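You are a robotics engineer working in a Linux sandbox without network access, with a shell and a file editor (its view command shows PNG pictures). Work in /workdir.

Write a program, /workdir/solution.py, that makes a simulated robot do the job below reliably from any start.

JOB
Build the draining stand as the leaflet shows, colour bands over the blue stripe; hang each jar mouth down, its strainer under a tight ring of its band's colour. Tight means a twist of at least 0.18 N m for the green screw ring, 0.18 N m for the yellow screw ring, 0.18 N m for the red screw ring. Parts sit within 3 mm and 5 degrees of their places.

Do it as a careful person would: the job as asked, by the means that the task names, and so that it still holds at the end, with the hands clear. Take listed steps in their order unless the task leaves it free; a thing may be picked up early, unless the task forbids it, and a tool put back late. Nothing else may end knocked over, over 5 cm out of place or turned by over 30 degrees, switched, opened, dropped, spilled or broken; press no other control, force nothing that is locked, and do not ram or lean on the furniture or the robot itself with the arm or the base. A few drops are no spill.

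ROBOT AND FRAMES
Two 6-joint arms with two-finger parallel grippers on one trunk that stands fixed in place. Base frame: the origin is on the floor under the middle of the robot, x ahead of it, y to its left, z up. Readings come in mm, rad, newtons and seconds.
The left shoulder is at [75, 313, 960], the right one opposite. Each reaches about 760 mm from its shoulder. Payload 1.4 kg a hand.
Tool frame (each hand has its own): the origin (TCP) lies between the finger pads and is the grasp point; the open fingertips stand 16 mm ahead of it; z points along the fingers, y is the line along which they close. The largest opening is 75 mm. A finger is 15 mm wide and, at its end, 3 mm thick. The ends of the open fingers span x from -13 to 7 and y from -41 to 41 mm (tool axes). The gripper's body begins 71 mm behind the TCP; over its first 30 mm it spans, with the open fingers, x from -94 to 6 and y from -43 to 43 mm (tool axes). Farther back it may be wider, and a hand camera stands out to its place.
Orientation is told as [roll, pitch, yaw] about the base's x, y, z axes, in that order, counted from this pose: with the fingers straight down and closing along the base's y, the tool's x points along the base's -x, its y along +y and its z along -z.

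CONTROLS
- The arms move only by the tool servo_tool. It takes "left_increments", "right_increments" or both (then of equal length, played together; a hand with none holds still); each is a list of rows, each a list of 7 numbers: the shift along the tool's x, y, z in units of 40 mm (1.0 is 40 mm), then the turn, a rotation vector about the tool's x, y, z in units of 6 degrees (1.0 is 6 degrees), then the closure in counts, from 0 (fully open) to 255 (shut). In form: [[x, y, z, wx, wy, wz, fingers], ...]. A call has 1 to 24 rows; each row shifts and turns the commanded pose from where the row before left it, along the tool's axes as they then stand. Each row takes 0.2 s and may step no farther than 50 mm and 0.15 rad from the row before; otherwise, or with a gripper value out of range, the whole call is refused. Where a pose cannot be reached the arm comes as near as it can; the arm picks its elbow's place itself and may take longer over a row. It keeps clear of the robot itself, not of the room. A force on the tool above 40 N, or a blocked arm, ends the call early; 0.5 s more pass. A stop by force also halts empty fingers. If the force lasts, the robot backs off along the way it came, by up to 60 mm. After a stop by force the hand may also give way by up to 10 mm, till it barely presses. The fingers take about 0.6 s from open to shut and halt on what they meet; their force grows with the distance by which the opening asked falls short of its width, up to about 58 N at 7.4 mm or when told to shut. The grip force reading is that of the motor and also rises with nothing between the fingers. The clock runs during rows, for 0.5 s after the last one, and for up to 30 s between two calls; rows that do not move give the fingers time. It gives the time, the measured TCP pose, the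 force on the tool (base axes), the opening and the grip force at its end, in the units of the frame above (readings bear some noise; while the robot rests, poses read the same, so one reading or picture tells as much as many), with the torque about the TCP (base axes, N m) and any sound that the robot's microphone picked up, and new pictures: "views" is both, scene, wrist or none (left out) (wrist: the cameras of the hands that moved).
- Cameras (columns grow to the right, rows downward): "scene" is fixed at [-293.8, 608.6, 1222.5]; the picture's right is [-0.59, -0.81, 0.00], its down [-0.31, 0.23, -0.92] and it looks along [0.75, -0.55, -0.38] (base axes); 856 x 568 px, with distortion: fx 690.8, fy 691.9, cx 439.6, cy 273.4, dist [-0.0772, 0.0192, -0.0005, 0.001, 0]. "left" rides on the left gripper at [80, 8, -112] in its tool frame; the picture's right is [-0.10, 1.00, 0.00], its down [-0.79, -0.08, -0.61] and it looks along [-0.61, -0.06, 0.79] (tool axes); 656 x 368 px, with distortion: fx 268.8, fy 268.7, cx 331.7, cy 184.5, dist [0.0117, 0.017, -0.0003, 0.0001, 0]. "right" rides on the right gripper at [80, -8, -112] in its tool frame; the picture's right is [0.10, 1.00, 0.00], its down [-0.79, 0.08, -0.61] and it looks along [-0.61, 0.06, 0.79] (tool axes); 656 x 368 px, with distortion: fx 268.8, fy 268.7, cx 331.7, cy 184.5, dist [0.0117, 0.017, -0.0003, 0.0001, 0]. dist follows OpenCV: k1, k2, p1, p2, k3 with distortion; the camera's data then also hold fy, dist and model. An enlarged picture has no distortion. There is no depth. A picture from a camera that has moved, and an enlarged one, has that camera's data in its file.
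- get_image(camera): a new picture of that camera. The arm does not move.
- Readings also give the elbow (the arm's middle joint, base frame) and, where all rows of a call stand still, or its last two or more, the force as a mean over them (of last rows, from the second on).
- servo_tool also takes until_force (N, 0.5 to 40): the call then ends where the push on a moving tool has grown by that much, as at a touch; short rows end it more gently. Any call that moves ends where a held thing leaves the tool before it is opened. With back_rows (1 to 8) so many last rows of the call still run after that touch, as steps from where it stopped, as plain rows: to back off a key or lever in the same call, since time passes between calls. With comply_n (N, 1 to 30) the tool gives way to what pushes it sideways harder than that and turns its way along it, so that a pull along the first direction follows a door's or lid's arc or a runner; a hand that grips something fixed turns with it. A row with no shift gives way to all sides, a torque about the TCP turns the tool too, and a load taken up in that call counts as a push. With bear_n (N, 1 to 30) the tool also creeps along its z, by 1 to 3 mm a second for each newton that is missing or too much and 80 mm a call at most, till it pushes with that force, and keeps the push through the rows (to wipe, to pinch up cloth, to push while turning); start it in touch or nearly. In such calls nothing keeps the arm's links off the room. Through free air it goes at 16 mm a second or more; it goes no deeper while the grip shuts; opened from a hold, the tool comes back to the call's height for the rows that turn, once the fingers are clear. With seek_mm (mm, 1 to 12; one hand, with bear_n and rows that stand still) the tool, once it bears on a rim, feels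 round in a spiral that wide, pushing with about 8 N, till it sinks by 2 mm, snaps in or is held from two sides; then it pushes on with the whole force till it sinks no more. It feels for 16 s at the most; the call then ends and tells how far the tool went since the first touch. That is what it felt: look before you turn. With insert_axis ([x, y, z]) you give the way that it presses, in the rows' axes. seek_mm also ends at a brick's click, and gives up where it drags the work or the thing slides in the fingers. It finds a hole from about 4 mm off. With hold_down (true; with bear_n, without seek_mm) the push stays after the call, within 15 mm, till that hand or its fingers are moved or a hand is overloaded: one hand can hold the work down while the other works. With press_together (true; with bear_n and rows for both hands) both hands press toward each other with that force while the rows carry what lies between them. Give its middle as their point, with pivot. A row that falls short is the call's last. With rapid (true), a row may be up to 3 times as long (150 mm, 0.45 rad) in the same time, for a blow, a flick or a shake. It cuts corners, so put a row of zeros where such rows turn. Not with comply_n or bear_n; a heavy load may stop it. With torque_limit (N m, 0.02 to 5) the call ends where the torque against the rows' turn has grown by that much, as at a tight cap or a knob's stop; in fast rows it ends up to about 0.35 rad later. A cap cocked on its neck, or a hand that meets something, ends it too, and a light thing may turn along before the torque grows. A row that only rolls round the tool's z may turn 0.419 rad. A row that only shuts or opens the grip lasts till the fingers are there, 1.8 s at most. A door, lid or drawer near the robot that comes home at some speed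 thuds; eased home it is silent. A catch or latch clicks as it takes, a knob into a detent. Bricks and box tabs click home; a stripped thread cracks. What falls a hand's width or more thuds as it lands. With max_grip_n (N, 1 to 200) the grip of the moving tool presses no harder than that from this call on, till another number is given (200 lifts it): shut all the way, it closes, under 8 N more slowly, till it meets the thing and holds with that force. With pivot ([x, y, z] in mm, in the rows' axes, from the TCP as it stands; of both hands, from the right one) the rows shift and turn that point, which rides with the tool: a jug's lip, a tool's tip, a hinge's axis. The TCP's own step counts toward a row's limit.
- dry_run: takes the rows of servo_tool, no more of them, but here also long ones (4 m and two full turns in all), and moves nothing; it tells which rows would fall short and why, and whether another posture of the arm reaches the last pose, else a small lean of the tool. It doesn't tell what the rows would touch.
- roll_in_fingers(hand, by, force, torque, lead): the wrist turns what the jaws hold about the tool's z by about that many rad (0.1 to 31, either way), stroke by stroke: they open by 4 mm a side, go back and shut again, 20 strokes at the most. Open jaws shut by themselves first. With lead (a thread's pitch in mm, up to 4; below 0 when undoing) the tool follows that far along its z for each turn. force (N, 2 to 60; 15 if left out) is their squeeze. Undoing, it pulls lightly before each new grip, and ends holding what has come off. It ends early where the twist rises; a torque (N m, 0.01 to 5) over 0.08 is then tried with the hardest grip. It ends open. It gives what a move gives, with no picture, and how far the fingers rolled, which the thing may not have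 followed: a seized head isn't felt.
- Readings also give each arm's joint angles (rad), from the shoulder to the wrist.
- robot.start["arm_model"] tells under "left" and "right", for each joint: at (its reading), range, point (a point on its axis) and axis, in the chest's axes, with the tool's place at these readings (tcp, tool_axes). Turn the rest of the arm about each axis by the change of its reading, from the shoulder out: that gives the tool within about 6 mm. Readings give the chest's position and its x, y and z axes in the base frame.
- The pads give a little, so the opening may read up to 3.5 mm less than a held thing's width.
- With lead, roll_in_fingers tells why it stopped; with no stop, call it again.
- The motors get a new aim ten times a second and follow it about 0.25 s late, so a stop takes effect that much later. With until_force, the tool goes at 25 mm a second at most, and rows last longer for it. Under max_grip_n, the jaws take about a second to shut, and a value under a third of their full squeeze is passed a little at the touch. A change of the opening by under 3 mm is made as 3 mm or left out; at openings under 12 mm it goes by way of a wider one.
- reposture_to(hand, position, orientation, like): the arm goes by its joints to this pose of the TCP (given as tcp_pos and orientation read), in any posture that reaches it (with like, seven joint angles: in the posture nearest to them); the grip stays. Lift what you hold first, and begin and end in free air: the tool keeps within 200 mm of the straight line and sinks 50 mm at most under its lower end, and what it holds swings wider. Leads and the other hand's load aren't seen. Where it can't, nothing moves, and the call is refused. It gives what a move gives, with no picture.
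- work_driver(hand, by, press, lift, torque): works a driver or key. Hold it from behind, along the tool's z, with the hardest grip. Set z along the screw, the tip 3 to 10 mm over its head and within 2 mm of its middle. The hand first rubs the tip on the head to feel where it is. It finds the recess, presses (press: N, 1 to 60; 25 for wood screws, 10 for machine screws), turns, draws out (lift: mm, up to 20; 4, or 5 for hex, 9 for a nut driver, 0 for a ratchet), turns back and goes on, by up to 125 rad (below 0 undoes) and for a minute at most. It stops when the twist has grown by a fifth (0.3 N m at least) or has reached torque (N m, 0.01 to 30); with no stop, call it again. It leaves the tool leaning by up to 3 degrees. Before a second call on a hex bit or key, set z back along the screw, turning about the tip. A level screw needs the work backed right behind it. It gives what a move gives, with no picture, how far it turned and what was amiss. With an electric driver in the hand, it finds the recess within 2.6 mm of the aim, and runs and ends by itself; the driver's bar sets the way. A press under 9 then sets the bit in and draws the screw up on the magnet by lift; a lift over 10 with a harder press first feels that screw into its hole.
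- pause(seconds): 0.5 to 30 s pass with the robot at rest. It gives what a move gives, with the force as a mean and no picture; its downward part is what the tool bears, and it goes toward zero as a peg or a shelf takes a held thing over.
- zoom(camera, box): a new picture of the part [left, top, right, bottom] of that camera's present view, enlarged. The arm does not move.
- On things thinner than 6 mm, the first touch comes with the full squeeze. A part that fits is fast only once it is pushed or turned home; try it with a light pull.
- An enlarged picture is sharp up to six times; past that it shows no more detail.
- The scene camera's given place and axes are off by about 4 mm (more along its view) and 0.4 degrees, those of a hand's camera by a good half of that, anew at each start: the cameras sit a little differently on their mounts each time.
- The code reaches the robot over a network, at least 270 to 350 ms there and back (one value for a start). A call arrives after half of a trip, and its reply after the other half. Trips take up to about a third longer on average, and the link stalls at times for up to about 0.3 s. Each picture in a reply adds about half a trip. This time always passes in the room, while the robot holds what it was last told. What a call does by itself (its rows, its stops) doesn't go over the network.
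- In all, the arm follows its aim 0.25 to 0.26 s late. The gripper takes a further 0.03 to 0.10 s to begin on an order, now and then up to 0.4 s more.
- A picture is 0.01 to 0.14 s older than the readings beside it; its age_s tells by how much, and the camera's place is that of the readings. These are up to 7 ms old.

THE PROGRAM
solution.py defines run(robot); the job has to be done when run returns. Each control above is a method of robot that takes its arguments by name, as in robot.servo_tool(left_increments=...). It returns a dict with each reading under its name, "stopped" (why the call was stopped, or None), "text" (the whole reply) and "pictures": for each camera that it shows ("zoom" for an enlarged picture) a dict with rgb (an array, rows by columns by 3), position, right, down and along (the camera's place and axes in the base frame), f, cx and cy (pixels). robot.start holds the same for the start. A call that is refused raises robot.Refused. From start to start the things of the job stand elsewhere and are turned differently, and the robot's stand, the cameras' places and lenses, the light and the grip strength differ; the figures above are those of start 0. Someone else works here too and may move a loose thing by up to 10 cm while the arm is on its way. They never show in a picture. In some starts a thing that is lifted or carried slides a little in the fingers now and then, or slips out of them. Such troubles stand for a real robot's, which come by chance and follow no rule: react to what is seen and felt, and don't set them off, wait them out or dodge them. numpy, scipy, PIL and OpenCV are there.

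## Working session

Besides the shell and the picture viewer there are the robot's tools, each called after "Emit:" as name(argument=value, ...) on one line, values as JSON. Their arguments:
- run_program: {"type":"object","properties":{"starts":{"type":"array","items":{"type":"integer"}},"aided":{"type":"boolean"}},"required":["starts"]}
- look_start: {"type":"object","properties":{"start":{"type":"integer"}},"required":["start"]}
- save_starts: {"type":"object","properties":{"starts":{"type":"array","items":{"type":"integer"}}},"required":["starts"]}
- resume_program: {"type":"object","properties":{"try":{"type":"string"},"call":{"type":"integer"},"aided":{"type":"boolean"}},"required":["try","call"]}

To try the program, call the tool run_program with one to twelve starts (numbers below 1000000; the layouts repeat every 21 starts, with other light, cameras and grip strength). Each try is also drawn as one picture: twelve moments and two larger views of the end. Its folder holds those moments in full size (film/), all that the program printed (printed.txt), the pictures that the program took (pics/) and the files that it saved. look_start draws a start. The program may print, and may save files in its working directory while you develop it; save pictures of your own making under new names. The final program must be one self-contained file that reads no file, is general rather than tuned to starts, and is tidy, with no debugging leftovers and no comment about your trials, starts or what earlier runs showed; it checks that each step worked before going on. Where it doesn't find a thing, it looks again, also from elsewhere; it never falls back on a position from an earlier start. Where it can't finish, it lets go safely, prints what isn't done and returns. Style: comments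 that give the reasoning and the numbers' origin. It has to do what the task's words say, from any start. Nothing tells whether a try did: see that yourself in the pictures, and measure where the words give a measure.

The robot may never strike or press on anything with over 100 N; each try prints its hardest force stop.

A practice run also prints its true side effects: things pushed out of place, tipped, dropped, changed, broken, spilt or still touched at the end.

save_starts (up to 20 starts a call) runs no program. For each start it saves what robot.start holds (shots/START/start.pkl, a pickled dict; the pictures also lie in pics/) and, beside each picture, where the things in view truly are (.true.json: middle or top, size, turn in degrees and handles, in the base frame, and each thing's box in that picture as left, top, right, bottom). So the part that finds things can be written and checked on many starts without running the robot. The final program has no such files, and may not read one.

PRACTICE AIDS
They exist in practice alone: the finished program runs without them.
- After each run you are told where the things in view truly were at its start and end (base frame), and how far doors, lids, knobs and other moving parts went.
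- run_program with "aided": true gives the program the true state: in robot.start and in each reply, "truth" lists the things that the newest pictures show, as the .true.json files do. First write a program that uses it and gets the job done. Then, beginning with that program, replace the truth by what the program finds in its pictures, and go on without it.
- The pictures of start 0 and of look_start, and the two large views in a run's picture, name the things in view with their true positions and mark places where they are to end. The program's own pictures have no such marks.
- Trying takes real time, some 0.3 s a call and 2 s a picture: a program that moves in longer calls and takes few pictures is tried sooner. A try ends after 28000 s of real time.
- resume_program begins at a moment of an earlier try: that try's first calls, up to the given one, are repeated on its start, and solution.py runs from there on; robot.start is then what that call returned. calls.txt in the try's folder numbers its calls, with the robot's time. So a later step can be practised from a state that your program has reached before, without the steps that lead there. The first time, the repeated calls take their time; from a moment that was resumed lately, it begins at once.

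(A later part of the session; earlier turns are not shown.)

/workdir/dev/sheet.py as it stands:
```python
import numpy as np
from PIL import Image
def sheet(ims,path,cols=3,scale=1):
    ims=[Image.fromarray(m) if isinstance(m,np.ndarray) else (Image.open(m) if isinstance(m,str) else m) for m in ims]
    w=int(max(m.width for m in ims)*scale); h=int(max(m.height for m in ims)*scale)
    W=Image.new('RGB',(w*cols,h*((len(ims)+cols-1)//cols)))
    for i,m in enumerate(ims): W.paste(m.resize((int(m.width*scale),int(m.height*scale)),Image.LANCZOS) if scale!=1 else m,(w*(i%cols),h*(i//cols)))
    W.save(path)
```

Emit:
run_program(starts=[0,1,2,3,4,5,6,7,8,9,10,11], aided=true)

```text
start 0: the program ran to its end; ended at 49 s after 12 calls; force stops 0; side effects: none; picture: runs/008_start0/film.png
truly, at the start (base frame, mm): drip dish middle [540.0, 90.0, 746.0], turned -90.0 degrees; holed bar middle [513.0, 490.0, 765.0], turned -2.0 degrees; stand leg middle [599.0, 377.0, 785.0], turned -92.0 degrees; stand leg middle [597.0, 317.0, 785.0], turned -92.0 degrees; sprouting jar middle [425.0, 72.0, 786.0], turned -129.0 degrees; mesh strainer middle [556.0, -284.0, 751.0], turned -175.0 degrees; sprouting jar middle [646.0, -256.0, 796.0], turned 46.0 degrees; mesh strainer middle [780.0, -371.0, 741.0], turned 47.0 degrees; sprouting jar middle [644.0, -43.0, 762.0], turned 4.0 degrees; mesh strainer middle [430.0, -221.0, 751.0], turned -97.0 degrees; green screw ring middle [341.0, 226.0, 743.0], turned -156.0 degrees; yellow screw ring middle [409.0, 383.0, 753.0], turned -92.0 degrees; red screw ring middle [499.0, 380.0, 753.0], turned -92.0 degrees; draining stand parts board middle [510.0, 410.0, 748.0], turned -92.0 degrees; draining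 stand parts board middle [508.0, -247.0, 740.0], turned -88.0 degrees
truly, at the end (base frame, mm): drip dish middle [540.0, 90.0, 746.0], turned -90.0 degrees; holed bar middle [513.0, 490.0, 765.0], turned -2.0 degrees; stand leg middle [599.0, 377.0, 785.0], turned -92.0 degrees; stand leg middle [597.0, 317.0, 785.0], turned -92.0 degrees; sprouting jar middle [425.0, 72.0, 786.0], turned -129.0 degrees; mesh strainer middle [556.0, -284.0, 751.0], turned -175.0 degrees; sprouting jar middle [646.0, -256.0, 796.0], turned 46.0 degrees; mesh strainer middle [780.0, -371.0, 741.0], turned 47.0 degrees; sprouting jar middle [644.0, -43.0, 762.0], turned 4.0 degrees; mesh strainer middle [430.0, -221.0, 751.0], turned -97.0 degrees; green screw ring middle [341.0, 226.0, 743.0], turned -156.0 degrees; yellow screw ring middle [409.0, 383.0, 753.0], turned -92.0 degrees; red screw ring middle [499.0, 380.0, 753.0], turned -92.0 degrees; draining stand parts board middle [508.0, -247.0, 740.0], turned -88.0 degrees; draining stand parts board middle [510.0, 410.0, 748.0], turned -92.0 degrees; napkin middle [681.0, -494.0, 757.0], its own corners [[789.0, -496.0, 741.0], [691.0, -458.0, 735.0], [571.0, -468.0, 736.0], [660.0, -552.0, 736.0]], 16% lying open

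start 1: the program ran to its end; ended at 48 s after 12 calls; force stops 0; side effects: none; picture: runs/008_start1/film.png
truly, at the start (base frame, mm): drip dish middle [403.0, 39.0, 746.0], turned -90.0 degrees; holed bar middle [406.0, 437.0, 765.0], turned 1.0 degrees; stand leg middle [498.0, 329.0, 785.0], turned -89.0 degrees; stand leg middle [499.0, 269.0, 785.0], turned -89.0 degrees; sprouting jar middle [592.0, -356.0, 786.0], turned 91.0 degrees; mesh strainer middle [267.0, -58.0, 741.0], turned 14.0 degrees; sprouting jar middle [519.0, -199.0, 796.0], turned -54.0 degrees; mesh strainer middle [303.0, 98.0, 741.0], turned 176.0 degrees; sprouting jar middle [448.0, -374.0, 796.0], turned -58.0 degrees; mesh strainer middle [304.0, -335.0, 751.0], turned 14.0 degrees; green screw ring middle [264.0, 252.0, 753.0], turned 32.0 degrees; yellow screw ring middle [308.0, 325.0, 753.0], turned -89.0 degrees; red screw ring middle [398.0, 327.0, 753.0], turned -89.0 degrees; draining stand parts board middle [404.0, -282.0, 740.0], turned -92.0 degrees; draining stand parts board middle [407.0, 357.0, 748.0], turned -89.0 degrees
truly, at the end (base frame, mm): drip dish middle [403.0, 39.0, 746.0], turned -90.0 degrees; holed bar middle [406.0, 437.0, 765.0], turned 1.0 degrees; stand leg middle [498.0, 329.0, 785.0], turned -89.0 degrees; stand leg middle [499.0, 269.0, 785.0], turned -89.0 degrees; sprouting jar middle [592.0, -356.0, 786.0], turned 91.0 degrees; mesh strainer middle [267.0, -58.0, 741.0], turned 14.0 degrees; sprouting jar middle [519.0, -199.0, 796.0], turned -54.0 degrees; mesh strainer middle [303.0, 98.0, 741.0], turned 176.0 degrees; sprouting jar middle [448.0, -374.0, 796.0], turned -58.0 degrees; mesh strainer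 middle [304.0, -335.0, 751.0], turned 14.0 degrees; green screw ring middle [264.0, 252.0, 753.0], turned 32.0 degrees; yellow screw ring middle [308.0, 325.0, 753.0], turned -89.0 degrees; red screw ring middle [398.0, 327.0, 753.0], turned -89.0 degrees; draining stand parts board middle [404.0, -282.0, 740.0], turned -92.0 degrees; draining stand leaflet middle [733.0, 41.0, 868.0], turned -101.0 degrees; napkin middle [581.0, -544.0, 757.0], its own corners [[689.0, -546.0, 741.0], [591.0, -508.0, 735.0], [471.0, -518.0, 736.0], [560.0, -602.0, 736.0]], 16% lying open

start 2: the program ran to its end; ended at 49 s after 12 calls; force stops 0; side effects: none; picture: runs/008_start2/film.png
truly, at the start (base frame, mm): drip dish middle [440.0, 140.0, 746.0], turned -90.0 degrees; holed bar middle [410.0, 530.0, 765.0], turned 0.0 degrees; stand leg middle [500.0, 420.0, 785.0], turned -90.0 degrees; stand leg middle [500.0, 360.0, 785.0], turned -90.0 degrees; sprouting jar middle [311.0, 2.0, 786.0], turned -45.0 degrees; mesh strainer middle [609.0, -340.0, 741.0], turned -36.0 degrees; sprouting jar middle [349.0, -224.0, 796.0], turned -131.0 degrees; mesh strainer middle [336.0, -358.0, 741.0], turned 51.0 degrees; sprouting jar middle [349.0, -92.0, 796.0], turned -95.0 degrees; mesh strainer middle [570.0, -200.0, 747.0], turned 47.0 degrees; green screw ring middle [263.0, 268.0, 743.0], turned 54.0 degrees; yellow screw ring middle [310.0, 420.0, 753.0], turned -90.0 degrees; red screw ring middle [400.0, 420.0, 753.0], turned -90.0 degrees; napkin middle [581.0, -443.0, 757.0], its own corners [[689.0, -446.0, 741.0], [591.0, -408.0, 735.0], [471.0, -418.0, 736.0], [561.0, -502.0, 736.0]], 16% lying open; draining stand parts board middle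 [410.0, 450.0, 748.0], turned -90.0 degrees; draining stand parts board middle [410.0, -170.0, 740.0], turned -90.0 degrees
truly, at the end (base frame, mm): drip dish middle [440.0, 140.0, 746.0], turned -90.0 degrees; holed bar middle [410.0, 530.0, 765.0], turned 0.0 degrees; stand leg middle [500.0, 420.0, 785.0], turned -90.0 degrees; stand leg middle [500.0, 360.0, 785.0], turned -90.0 degrees; sprouting jar middle [311.0, 2.0, 786.0], turned -45.0 degrees; mesh strainer middle [609.0, -340.0, 741.0], turned -36.0 degrees; sprouting jar middle [349.0, -224.0, 796.0], turned -131.0 degrees; mesh strainer middle [336.0, -358.0, 741.0], turned 51.0 degrees; sprouting jar middle [349.0, -92.0, 796.0], turned -95.0 degrees; mesh strainer middle [570.0, -200.0, 747.0], turned 47.0 degrees; green screw ring middle [263.0, 268.0, 743.0], turned 54.0 degrees; yellow screw ring middle [310.0, 420.0, 753.0], turned -90.0 degrees; red screw ring middle [400.0, 420.0, 753.0], turned -90.0 degrees; napkin middle [581.0, -443.0, 757.0], its own corners [[689.0, -446.0, 741.0], [591.0, -408.0, 735.0], [471.0, -418.0, 736.0], [561.0, -502.0, 736.0]], 16% lying open; draining stand leaflet middle [730.0, 180.0, 868.0], turned -78.0 degrees; draining stand parts board middle [410.0, -170.0, 740.0], turned -90.0 degrees

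start 3: the program ran to its end; ended at 47 s after 12 calls; force stops 0; side effects: none; picture: runs/008_start3/film.png
truly, at the start (base frame, mm): drip dish middle [497.0, 35.0, 746.0], turned -89.0 degrees; holed bar middle [458.0, 458.0, 765.0], turned 1.0 degrees; stand leg middle [550.0, 350.0, 785.0], turned -89.0 degrees; stand leg middle [551.0, 290.0, 785.0], turned -89.0 degrees; sprouting jar middle [670.0, -147.0, 781.0], turned -87.0 degrees; mesh strainer middle [313.0, -134.0, 751.0], turned -162.0 degrees; sprouting jar middle [414.0, -181.0, 796.0], turned -110.0 degrees; mesh strainer middle [557.0, -333.0, 751.0], turned 102.0 degrees; sprouting jar middle [544.0, -446.0, 786.0], turned -117.0 degrees; mesh strainer middle [620.0, -284.0, 747.0], turned -79.0 degrees; green screw ring middle [377.0, 8.0, 743.0], turned 178.0 degrees; yellow screw ring middle [360.0, 346.0, 753.0], turned -89.0 degrees; red screw ring middle [450.0, 348.0, 753.0], turned -89.0 degrees; draining stand parts board middle [459.0, -261.0, 740.0], turned -90.0 degrees; draining stand parts board middle [460.0, 378.0, 748.0], turned -89.0 degrees
truly, at the end (base frame, mm): drip dish middle [497.0, 35.0, 746.0], turned -89.0 degrees; holed bar middle [458.0, 458.0, 765.0], turned 1.0 degrees; stand leg middle [550.0, 350.0, 785.0], turned -89.0 degrees; stand leg middle [551.0, 290.0, 785.0], turned -89.0 degrees; sprouting jar middle [670.0, -147.0, 781.0], turned -87.0 degrees; mesh strainer middle [313.0, -134.0, 751.0], turned -162.0 degrees; sprouting jar middle [414.0, -181.0, 796.0], turned -110.0 degrees; mesh strainer middle [557.0, -333.0, 751.0], turned 102.0 degrees; sprouting jar middle [544.0, -446.0, 786.0], turned -117.0 degrees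; mesh strainer middle [620.0, -284.0, 747.0], turned -79.0 degrees; green screw ring middle [377.0, 8.0, 743.0], turned 178.0 degrees; yellow screw ring middle [360.0, 346.0, 753.0], turned -89.0 degrees; red screw ring middle [450.0, 348.0, 753.0], turned -89.0 degrees; draining stand parts board middle [459.0, -261.0, 740.0], turned -90.0 degrees; draining stand parts board middle [460.0, 378.0, 748.0], turned -89.0 degrees; napkin middle [631.0, -544.0, 757.0], its own corners [[739.0, -546.0, 741.0], [641.0, -508.0, 735.0], [521.0, -518.0, 736.0], [610.0, -602.0, 736.0]], 16% lying open

start 4: the program ran to its end; ended at 48 s after 12 calls; force stops 0; side effects: none; picture: runs/008_start4/film.png
truly, at the start (base frame, mm): drip dish middle [407.0, 143.0, 746.0], turned -100.0 degrees; holed bar middle [410.0, 530.0, 765.0], turned 0.0 degrees; stand leg middle [500.0, 420.0, 785.0], turned -90.0 degrees; stand leg middle [500.0, 360.0, 785.0], turned -90.0 degrees; sprouting jar middle [552.0, 212.0, 786.0], turned 34.0 degrees; mesh strainer middle [273.0, -58.0, 751.0], turned 131.0 degrees; sprouting jar middle [392.0, -89.0, 796.0], turned -151.0 degrees; mesh strainer middle [436.0, -373.0, 741.0], turned -150.0 degrees; sprouting jar middle [290.0, -132.0, 796.0], turned 175.0 degrees; mesh strainer middle [296.0, -228.0, 751.0], turned -143.0 degrees; green screw ring middle [538.0, 307.0, 751.0], turned 63.0 degrees; yellow screw ring middle [310.0, 420.0, 753.0], turned -90.0 degrees; red screw ring middle [400.0, 420.0, 753.0], turned -90.0 degrees; draining stand parts board middle [410.0, -170.0, 740.0], turned -90.0 degrees; draining stand parts board middle [410.0, 450.0, 748.0], turned -90.0 degrees
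truly, at the end (base frame, mm): drip dish middle [407.0, 143.0, 746.0], turned -100.0 degrees; holed bar middle [410.0, 530.0, 765.0], turned 0.0 degrees; stand leg middle [500.0, 420.0, 785.0], turned -90.0 degrees; stand leg middle [500.0, 360.0, 785.0], turned -90.0 degrees; sprouting jar middle [552.0, 212.0, 786.0], turned 34.0 degrees; mesh strainer middle [273.0, -58.0, 751.0], turned 131.0 degrees; sprouting jar middle [392.0, -89.0, 796.0], turned -151.0 degrees; mesh strainer middle [436.0, -373.0, 741.0], turned -150.0 degrees; sprouting jar middle [290.0, -132.0, 796.0], turned 175.0 degrees; mesh strainer middle [296.0, -228.0, 751.0], turned -143.0 degrees; green screw ring middle [538.0, 307.0, 751.0], turned 63.0 degrees; yellow screw ring middle [310.0, 420.0, 753.0], turned -90.0 degrees; red screw ring middle [400.0, 420.0, 753.0], turned -90.0 degrees; napkin middle [581.0, -444.0, 757.0], its own corners [[689.0, -446.0, 741.0], [591.0, -408.0, 735.0], [471.0, -418.0, 736.0], [560.0, -502.0, 736.0]], 16% lying open; draining stand parts board middle [410.0, -170.0, 740.0], turned -90.0 degrees; draining stand leaflet middle [749.0, 111.0, 868.0], turned -77.0 degrees

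start 5: the program ran to its end; ended at 48 s after 12 calls; force stops 0; side effects: none; picture: runs/008_start5/film.png
truly, at the start (base frame, mm): drip dish middle [407.0, 94.0, 746.0], turned -81.0 degrees; holed bar middle [402.0, 501.0, 765.0], turned 0.0 degrees; stand leg middle [492.0, 391.0, 785.0], turned -90.0 degrees; stand leg middle [493.0, 331.0, 785.0], turned -90.0 degrees; sprouting jar middle [508.0, -36.0, 763.0], turned 173.0 degrees; mesh strainer middle [480.0, -245.0, 751.0], turned 1.0 degrees; sprouting jar middle [279.0, -20.0, 762.0], turned 177.0 degrees; mesh strainer middle [590.0, -200.0, 741.0], turned 72.0 degrees; sprouting jar middle [425.0, -344.0, 796.0], turned 95.0 degrees; mesh strainer middle [665.0, -276.0, 741.0], turned -61.0 degrees; green screw ring middle [309.0, 322.0, 753.0], turned -64.0 degrees; yellow screw ring middle [302.0, 391.0, 753.0], turned -90.0 degrees; red screw ring middle [392.0, 391.0, 753.0], turned -90.0 degrees; napkin middle [581.0, -493.0, 757.0], its own corners [[689.0, -496.0, 741.0], [591.0, -458.0, 735.0], [471.0, -468.0, 736.0], [561.0, -552.0, 736.0]], 16% lying open; draining stand parts board middle [394.0, -232.0, 740.0], turned -94.0 degrees; draining stand parts board middle [402.0, 421.0, 748.0], turned -90.0 degrees
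truly, at the end (base frame, mm): drip dish middle [407.0, 94.0, 746.0], turned -81.0 degrees; holed bar middle [402.0, 501.0, 765.0], turned 0.0 degrees; stand leg middle [492.0, 391.0, 785.0], turned -90.0 degrees; stand leg middle [493.0, 331.0, 785.0], turned -90.0 degrees; sprouting jar middle [508.0, -36.0, 763.0], turned 173.0 degrees; mesh strainer middle [480.0, -245.0, 751.0], turned 1.0 degrees; sprouting jar middle [279.0, -20.0, 762.0], turned 177.0 degrees; mesh strainer middle [590.0, -200.0, 741.0], turned 72.0 degrees; sprouting jar middle [425.0, -344.0, 796.0], turned 95.0 degrees; mesh strainer middle [665.0, -276.0, 741.0], turned -61.0 degrees; green screw ring middle [309.0, 322.0, 753.0], turned -64.0 degrees; yellow screw ring middle [302.0, 391.0, 753.0], turned -90.0 degrees; red screw ring middle [392.0, 391.0, 753.0], turned -90.0 degrees; draining stand parts board middle [394.0, -232.0, 740.0], turned -94.0 degrees; napkin middle [581.0, -493.0, 757.0], its own corners [[689.0, -496.0, 741.0], [591.0, -458.0, 735.0], [471.0, -468.0, 736.0], [561.0, -552.0, 736.0]], 16% lying open; draining stand leaflet middle [744.0, 72.0, 868.0], turned -84.0 degrees

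start 6: the program ran to its end; ended at 48 s after 12 calls; force stops 0; side effects: none; picture: runs/008_start6/film.png
truly, at the start (base frame, mm): drip dish middle [525.0, 186.0, 746.0], turned -96.0 degrees; holed bar middle [511.0, 606.0, 765.0], turned 2.0 degrees; stand leg middle [605.0, 499.0, 785.0], turned -88.0 degrees; stand leg middle [607.0, 439.0, 785.0], turned -88.0 degrees; sprouting jar middle [534.0, -172.0, 796.0], turned 81.0 degrees; mesh strainer middle [654.0, 109.0, 741.0], turned -56.0 degrees; sprouting jar middle [364.0, -262.0, 796.0], turned 98.0 degrees; mesh strainer middle [655.0, -183.0, 748.0], turned -1.0 degrees; sprouting jar middle [550.0, -340.0, 762.0], turned -177.0 degrees; mesh strainer middle [505.0, -364.0, 741.0], turned 66.0 degrees; green screw ring middle [370.0, 226.0, 743.0], turned -117.0 degrees; yellow screw ring middle [415.0, 493.0, 753.0], turned -88.0 degrees; red screw ring middle [505.0, 496.0, 753.0], turned -88.0 degrees; draining stand parts board middle [492.0, -135.0, 740.0], turned -84.0 degrees
truly, at the end (base frame, mm): drip dish middle [525.0, 186.0, 746.0], turned -96.0 degrees; holed bar middle [511.0, 606.0, 765.0], turned 2.0 degrees; stand leg middle [605.0, 499.0, 785.0], turned -88.0 degrees; stand leg middle [607.0, 439.0, 785.0], turned -88.0 degrees; sprouting jar middle [534.0, -172.0, 796.0], turned 81.0 degrees; mesh strainer middle [654.0, 109.0, 741.0], turned -56.0 degrees; sprouting jar middle [364.0, -262.0, 796.0], turned 98.0 degrees; mesh strainer middle [655.0, -183.0, 748.0], turned -1.0 degrees; sprouting jar middle [550.0, -340.0, 762.0], turned -177.0 degrees; mesh strainer middle [505.0, -364.0, 741.0], turned 66.0 degrees; green screw ring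 middle [370.0, 226.0, 743.0], turned -117.0 degrees; yellow screw ring middle [415.0, 493.0, 753.0], turned -88.0 degrees; red screw ring middle [505.0, 496.0, 753.0], turned -88.0 degrees; draining stand parts board middle [492.0, -135.0, 740.0], turned -84.0 degrees; napkin middle [681.0, -393.0, 757.0], its own corners [[789.0, -396.0, 741.0], [691.0, -358.0, 735.0], [571.0, -368.0, 736.0], [661.0, -452.0, 736.0]], 16% lying open; draining stand leaflet middle [843.0, 179.0, 868.0], turned -76.0 degrees

start 7: the program ran to its end; ended at 48 s after 12 calls; force stops 0; side effects: none; picture: runs/008_start7/film.png
truly, at the start (base frame, mm): drip dish middle [491.0, 71.0, 746.0], turned -91.0 degrees; holed bar middle [460.0, 505.0, 765.0], turned -1.0 degrees; stand leg middle [547.0, 392.0, 785.0], turned -91.0 degrees; stand leg middle [546.0, 332.0, 785.0], turned -91.0 degrees; sprouting jar middle [610.0, 43.0, 786.0], turned 123.0 degrees; mesh strainer middle [310.0, -226.0, 751.0], turned 119.0 degrees; sprouting jar middle [647.0, -204.0, 762.0], turned 86.0 degrees; mesh strainer middle [368.0, -4.0, 741.0], turned 161.0 degrees; sprouting jar middle [494.0, -175.0, 796.0], turned 142.0 degrees; mesh strainer middle [408.0, -399.0, 748.0], turned -96.0 degrees; green screw ring middle [379.0, 262.0, 743.0], turned -41.0 degrees; yellow screw ring middle [357.0, 397.0, 753.0], turned -91.0 degrees; red screw ring middle [447.0, 395.0, 753.0], turned -91.0 degrees; draining stand parts board middle [435.0, -256.0, 740.0], turned -91.0 degrees; draining stand parts board middle [458.0, 425.0, 748.0], turned -91.0 degrees
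truly, at the end (base frame, mm): drip dish middle [491.0, 71.0, 746.0], turned -91.0 degrees; holed bar middle [460.0, 505.0, 765.0], turned -1.0 degrees; stand leg middle [547.0, 392.0, 785.0], turned -91.0 degrees; stand leg middle [546.0, 332.0, 785.0], turned -91.0 degrees; sprouting jar middle [610.0, 43.0, 786.0], turned 123.0 degrees; mesh strainer middle [310.0, -226.0, 751.0], turned 119.0 degrees; sprouting jar middle [647.0, -204.0, 762.0], turned 86.0 degrees; mesh strainer middle [368.0, -4.0, 741.0], turned 161.0 degrees; sprouting jar middle [494.0, -175.0, 796.0], turned 142.0 degrees; mesh strainer middle [408.0, -399.0, 748.0], turned -96.0 degrees; green screw ring middle [379.0, 262.0, 743.0], turned -41.0 degrees; yellow screw ring middle [357.0, 397.0, 753.0], turned -91.0 degrees; red screw ring middle [447.0, 395.0, 753.0], turned -91.0 degrees; draining stand parts board middle [435.0, -256.0, 740.0], turned -91.0 degrees; napkin middle [631.0, -493.0, 757.0], its own corners [[739.0, -496.0, 741.0], [641.0, -458.0, 735.0], [521.0, -468.0, 736.0], [611.0, -552.0, 736.0]], 16% lying open; draining stand leaflet middle [805.0, 119.0, 868.0], turned -84.0 degrees

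start 8: the program ran to its end; ended at 49 s after 12 calls; force stops 0; side effects: none; picture: runs/008_start8/film.png
truly, at the start (base frame, mm): drip dish middle [538.0, 42.0, 746.0], turned -94.0 degrees; holed bar middle [511.0, 448.0, 765.0], turned 1.0 degrees; stand leg middle [604.0, 340.0, 785.0], turned -89.0 degrees; stand leg middle [605.0, 280.0, 785.0], turned -89.0 degrees; sprouting jar middle [639.0, -201.0, 796.0], turned 98.0 degrees; mesh strainer middle [358.0, -262.0, 751.0], turned 42.0 degrees; sprouting jar middle [413.0, -53.0, 786.0], turned -115.0 degrees; mesh strainer middle [360.0, 85.0, 741.0], turned -155.0 degrees; sprouting jar middle [387.0, -153.0, 796.0], turned -128.0 degrees; mesh strainer middle [456.0, -226.0, 751.0], turned -91.0 degrees; green screw ring middle [419.0, 165.0, 743.0], turned 0.0 degrees; yellow screw ring middle [414.0, 335.0, 753.0], turned -89.0 degrees; red screw ring middle [504.0, 337.0, 753.0], turned -89.0 degrees; draining stand parts board middle [497.0, -269.0, 740.0], turned -95.0 degrees; draining stand parts board middle [513.0, 368.0, 748.0], turned -89.0 degrees
truly, at the end (base frame, mm): drip dish middle [538.0, 42.0, 746.0], turned -94.0 degrees; holed bar middle [511.0, 448.0, 765.0], turned 1.0 degrees; stand leg middle [604.0, 340.0, 785.0], turned -89.0 degrees; stand leg middle [605.0, 280.0, 785.0], turned -89.0 degrees; sprouting jar middle [639.0, -201.0, 796.0], turned 98.0 degrees; mesh strainer middle [358.0, -262.0, 751.0], turned 42.0 degrees; sprouting jar middle [413.0, -53.0, 786.0], turned -115.0 degrees; mesh strainer middle [360.0, 85.0, 741.0], turned -155.0 degrees; sprouting jar middle [387.0, -153.0, 796.0], turned -128.0 degrees; mesh strainer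 middle [456.0, -226.0, 751.0], turned -91.0 degrees; green screw ring middle [419.0, 165.0, 743.0], turned 0.0 degrees; yellow screw ring middle [414.0, 335.0, 753.0], turned -89.0 degrees; red screw ring middle [504.0, 337.0, 753.0], turned -89.0 degrees; draining stand parts board middle [497.0, -269.0, 740.0], turned -95.0 degrees; draining stand parts board middle [513.0, 368.0, 748.0], turned -89.0 degrees; napkin middle [681.0, -544.0, 757.0], its own corners [[789.0, -546.0, 741.0], [691.0, -508.0, 735.0], [571.0, -518.0, 736.0], [660.0, -602.0, 736.0]], 16% lying open

start 9: the program ran to its end; ended at 47 s after 12 calls; force stops 0; side effects: none; picture: runs/008_start9/film.png
truly, at the start (base frame, mm): drip dish middle [490.0, 140.0, 746.0], turned -90.0 degrees; holed bar middle [456.0, 564.0, 765.0], turned 6.0 degrees; stand leg middle [557.0, 464.0, 785.0], turned -84.0 degrees; stand leg middle [563.0, 404.0, 785.0], turned -84.0 degrees; sprouting jar middle [535.0, -85.0, 796.0], turned -44.0 degrees; mesh strainer middle [621.0, -82.0, 751.0], turned 19.0 degrees; sprouting jar middle [373.0, -33.0, 796.0], turned -175.0 degrees; mesh strainer middle [321.0, 152.0, 741.0], turned -40.0 degrees; sprouting jar middle [409.0, -348.0, 762.0], turned 0.0 degrees; mesh strainer middle [314.0, 72.0, 741.0], turned 89.0 degrees; green screw ring middle [604.0, 184.0, 743.0], turned 40.0 degrees; yellow screw ring middle [368.0, 445.0, 753.0], turned -84.0 degrees; red screw ring middle [457.0, 454.0, 753.0], turned -84.0 degrees; draining stand parts board middle [493.0, -155.0, 740.0], turned -91.0 degrees; napkin middle [631.0, -444.0, 757.0], its own corners [[739.0, -446.0, 741.0], [641.0, -408.0, 735.0], [521.0, -418.0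, 736.0], [610.0, -502.0, 736.0]], 16% lying open; draining stand parts board middle [464.0, 485.0, 748.0], turned -84.0 degrees
truly, at the end (base frame, mm): drip dish middle [490.0, 140.0, 746.0], turned -90.0 degrees; holed bar middle [456.0, 564.0, 765.0], turned 6.0 degrees; stand leg middle [557.0, 464.0, 785.0], turned -84.0 degrees; stand leg middle [563.0, 404.0, 785.0], turned -84.0 degrees; sprouting jar middle [535.0, -85.0, 796.0], turned -44.0 degrees; mesh strainer middle [621.0, -82.0, 751.0], turned 19.0 degrees; sprouting jar middle [373.0, -33.0, 796.0], turned -175.0 degrees; mesh strainer middle [321.0, 152.0, 741.0], turned -40.0 degrees; sprouting jar middle [409.0, -348.0, 762.0], turned 0.0 degrees; mesh strainer middle [314.0, 72.0, 741.0], turned 89.0 degrees; green screw ring middle [604.0, 184.0, 743.0], turned 40.0 degrees; yellow screw ring middle [368.0, 445.0, 753.0], turned -84.0 degrees; red screw ring middle [457.0, 454.0, 753.0], turned -84.0 degrees; napkin middle [631.0, -444.0, 757.0], its own corners [[739.0, -446.0, 741.0], [641.0, -408.0, 735.0], [521.0, -418.0, 736.0], [610.0, -502.0, 736.0]], 16% lying open; draining stand parts board middle [493.0, -155.0, 740.0], turned -91.0 degrees; draining stand leaflet middle [780.0, 140.0, 868.0], turned -90.0 degrees

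start 10: the program ran to its end; ended at 48 s after 12 calls; force stops 0; side effects: none; picture: runs/008_start10/film.png
truly, at the start (base frame, mm): drip dish middle [472.0, 40.0, 746.0], turned -96.0 degrees; holed bar middle [456.0, 425.0, 765.0], turned -1.0 degrees; stand leg middle [544.0, 313.0, 785.0], turned -91.0 degrees; stand leg middle [542.0, 253.0, 785.0], turned -91.0 degrees; sprouting jar middle [309.0, -14.0, 786.0], turned 170.0 degrees; mesh strainer middle [331.0, 70.0, 741.0], turned 148.0 degrees; sprouting jar middle [603.0, -108.0, 786.0], turned -147.0 degrees; mesh strainer middle [403.0, -204.0, 751.0], turned 105.0 degrees; sprouting jar middle [446.0, -384.0, 796.0], turned -76.0 degrees; mesh strainer middle [738.0, -368.0, 741.0], turned -96.0 degrees; green screw ring middle [507.0, 503.0, 743.0], turned -174.0 degrees; yellow screw ring middle [354.0, 317.0, 753.0], turned -91.0 degrees; red screw ring middle [444.0, 315.0, 753.0], turned -91.0 degrees; draining stand parts board middle [446.0, -269.0, 740.0], turned -93.0 degrees; draining stand parts board middle [454.0, 345.0, 748.0], turned -91.0 degrees
truly, at the end (base frame, mm): drip dish middle [472.0, 40.0, 746.0], turned -96.0 degrees; holed bar middle [456.0, 425.0, 765.0], turned -1.0 degrees; stand leg middle [544.0, 313.0, 785.0], turned -91.0 degrees; stand leg middle [542.0, 253.0, 785.0], turned -91.0 degrees; sprouting jar middle [309.0, -14.0, 786.0], turned 170.0 degrees; mesh strainer middle [331.0, 70.0, 741.0], turned 148.0 degrees; sprouting jar middle [603.0, -108.0, 786.0], turned -147.0 degrees; mesh strainer middle [403.0, -204.0, 751.0], turned 105.0 degrees; sprouting jar middle [446.0, -384.0, 796.0], turned -76.0 degrees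; mesh strainer middle [738.0, -368.0, 741.0], turned -96.0 degrees; green screw ring middle [507.0, 503.0, 743.0], turned -174.0 degrees; yellow screw ring middle [354.0, 317.0, 753.0], turned -91.0 degrees; red screw ring middle [444.0, 315.0, 753.0], turned -91.0 degrees; draining stand parts board middle [446.0, -269.0, 740.0], turned -93.0 degrees; draining stand parts board middle [454.0, 345.0, 748.0], turned -91.0 degrees; draining stand leaflet middle [774.0, 9.0, 868.0], turned -90.0 degrees

start 11: the program ran to its end; ended at 47 s after 12 calls; force stops 0; side effects: none; picture: runs/008_start11/film.png
truly, at the start (base frame, mm): drip dish middle [483.0, 49.0, 746.0], turned -83.0 degrees; holed bar middle [455.0, 466.0, 765.0], turned -2.0 degrees; stand leg middle [540.0, 352.0, 785.0], turned -92.0 degrees; stand leg middle [538.0, 292.0, 785.0], turned -92.0 degrees; sprouting jar middle [611.0, -70.0, 786.0], turned 12.0 degrees; mesh strainer middle [406.0, -442.0, 748.0], turned 134.0 degrees; sprouting jar middle [527.0, -316.0, 796.0], turned -34.0 degrees; mesh strainer middle [465.0, -216.0, 751.0], turned 162.0 degrees; sprouting jar middle [323.0, -186.0, 796.0], turned 17.0 degrees; mesh strainer middle [320.0, -256.0, 751.0], turned -80.0 degrees; green screw ring middle [363.0, 282.0, 753.0], turned -114.0 degrees; yellow screw ring middle [350.0, 360.0, 753.0], turned -92.0 degrees; red screw ring middle [440.0, 356.0, 753.0], turned -92.0 degrees; draining stand parts board middle [460.0, -294.0, 740.0], turned -86.0 degrees; draining stand parts board middle [452.0, 386.0, 748.0], turned -92.0 degrees
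truly, at the end (base frame, mm): drip dish middle [483.0, 49.0, 746.0], turned -83.0 degrees; holed bar middle [455.0, 466.0, 765.0], turned -2.0 degrees; stand leg middle [540.0, 352.0, 785.0], turned -92.0 degrees; stand leg middle [538.0, 292.0, 785.0], turned -92.0 degrees; sprouting jar middle [611.0, -70.0, 786.0], turned 12.0 degrees; mesh strainer middle [406.0, -442.0, 748.0], turned 134.0 degrees; sprouting jar middle [527.0, -316.0, 796.0], turned -34.0 degrees; mesh strainer middle [465.0, -216.0, 751.0], turned 162.0 degrees; sprouting jar middle [323.0, -186.0, 796.0], turned 17.0 degrees; mesh strainer middle [320.0, -256.0, 751.0], turned -80.0 degrees; green screw ring middle [363.0, 282.0, 753.0], turned -114.0 degrees; yellow screw ring middle [350.0, 360.0, 753.0], turned -92.0 degrees; red screw ring middle [440.0, 356.0, 753.0], turned -92.0 degrees; draining stand parts board middle [460.0, -294.0, 740.0], turned -86.0 degrees; napkin middle [631.0, -544.0, 757.0], its own corners [[739.0, -546.0, 741.0], [641.0, -508.0, 735.0], [521.0, -518.0, 736.0], [610.0, -602.0, 736.0]], 16% lying open; draining stand leaflet middle [783.0, 11.0, 868.0], turned -91.0 degrees
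```

```bash
cd /workdir/dev && python -c "
from sheet import sheet
import pickle
L=pickle.load(open('../runs/008_start7/log.pkl','rb'))
sheet([r['pictures'][h]['rgb'] for h in ('left','right') for r in L[1:]],'../view/a.png',4,.6)
print({k:v for k,v in L[1]['pictures']['left'].items() if k!='rgb'}); print(L[1]['text'][:1500])
for s in (1,2):
  L=pickle.load(open(f'../runs/008_start{s}/log.pkl','rb'))
  print([t for r in L for t in r['truth'] if 'leaf' in t['name']][:1])
print([t for r in L for t in r['truth'] if 'napk' in t['name']][:1])
"
```

```text
{'position': array([ 217.1,  577.7, 1039.9]), 'right': array([0.5896, 0.8076, 0.0122]), 'down': array([ 0.3628, -0.2783,  0.8894]), 'along': array([ 0.7216, -0.52  , -0.4571]), 'f': 268.8, 'cx': 331.7, 'cy': 184.5, 'fy': 268.7, 'dist': array([ 0.0117,  0.017 , -0.0003,  0.0001,  0.    ]), 'model': 'radial', 'age_s': 0.095}
time: 5.2
left_tcp_pos: [314.0, 507.2, 971.9]
left_orientation: [-0.03, -0.436, -0.528]
left_ft_force: [-0.1, -0.5, -0.7]
left_torque: [-0.01, 0.05, 0.03]
left_grip_width: 74.9
left_gripper_force: 0.0
left_joint angles: [-0.778, 0.171, 0.0, 1.662, 1.222, 1.141, -1.295]
left_elbow: [105.9, 345.1, 1220.2]
right_tcp_pos: [325.5, 32.1, 933.0]
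right_orientation: [0.461, -0.653, 0.061]
right_ft_force: [0.7, 0.6, 0.0]
right_torque: [0.0, 0.01, 0.05]
right_grip_width: 74.9
right_gripper_force: 0.1
right_joint angles: [0.871, 0.099, 0.0, 2.084, 0.183, 1.66, 0.616]
right_elbow: [90.0, -265.0, 1222.8]
left joints allow a turn about the tool's z of: [0.698, -3.491]
right joints allow a turn about the tool's z of: [1.396, -2.793]
chest position: [-0.1, 0.0, 959.9]
chest axes: [[1.0, 0.0, 0.0], [0.0, 1.0, 0.0], [0.0, 0.0, 1.0]]
[{'name': 'draining stand leaflet', 'centre': [733.0, 41.0, 868.0], 'size': [420.0, 193.0, 265.0], 'yaw': -101.0, 'tilt': 0, 'foot_top_z': [735.0, 1000.0]}]
[{'name': 'draining stand leaflet', 'centre': [730.0, 180.0, 868.0], 'size': [420.0, 193.0, 265.0], 'yaw': -78.0, 'tilt': 0, 'foot_top_z': [735.0, 1000.0]}]
[{'name': 'napkin', 'centre': [581.0, -443.0, 757.0], 'corners': [[471.0, -418.0, 736.0], [495.0, -493.0, 738.0], [689.0, -446.0, 741.0], [667.0, -389.0, 736.0]], 'top_z': 792.0, 'own_corners': [[689.0, -446.0, 741.0], [591.0, -408.0, 735.0], [471.0, -418.0, 736.0], [561.0, -502.0, 736.0]], 'lies_open': 0.16}]
```

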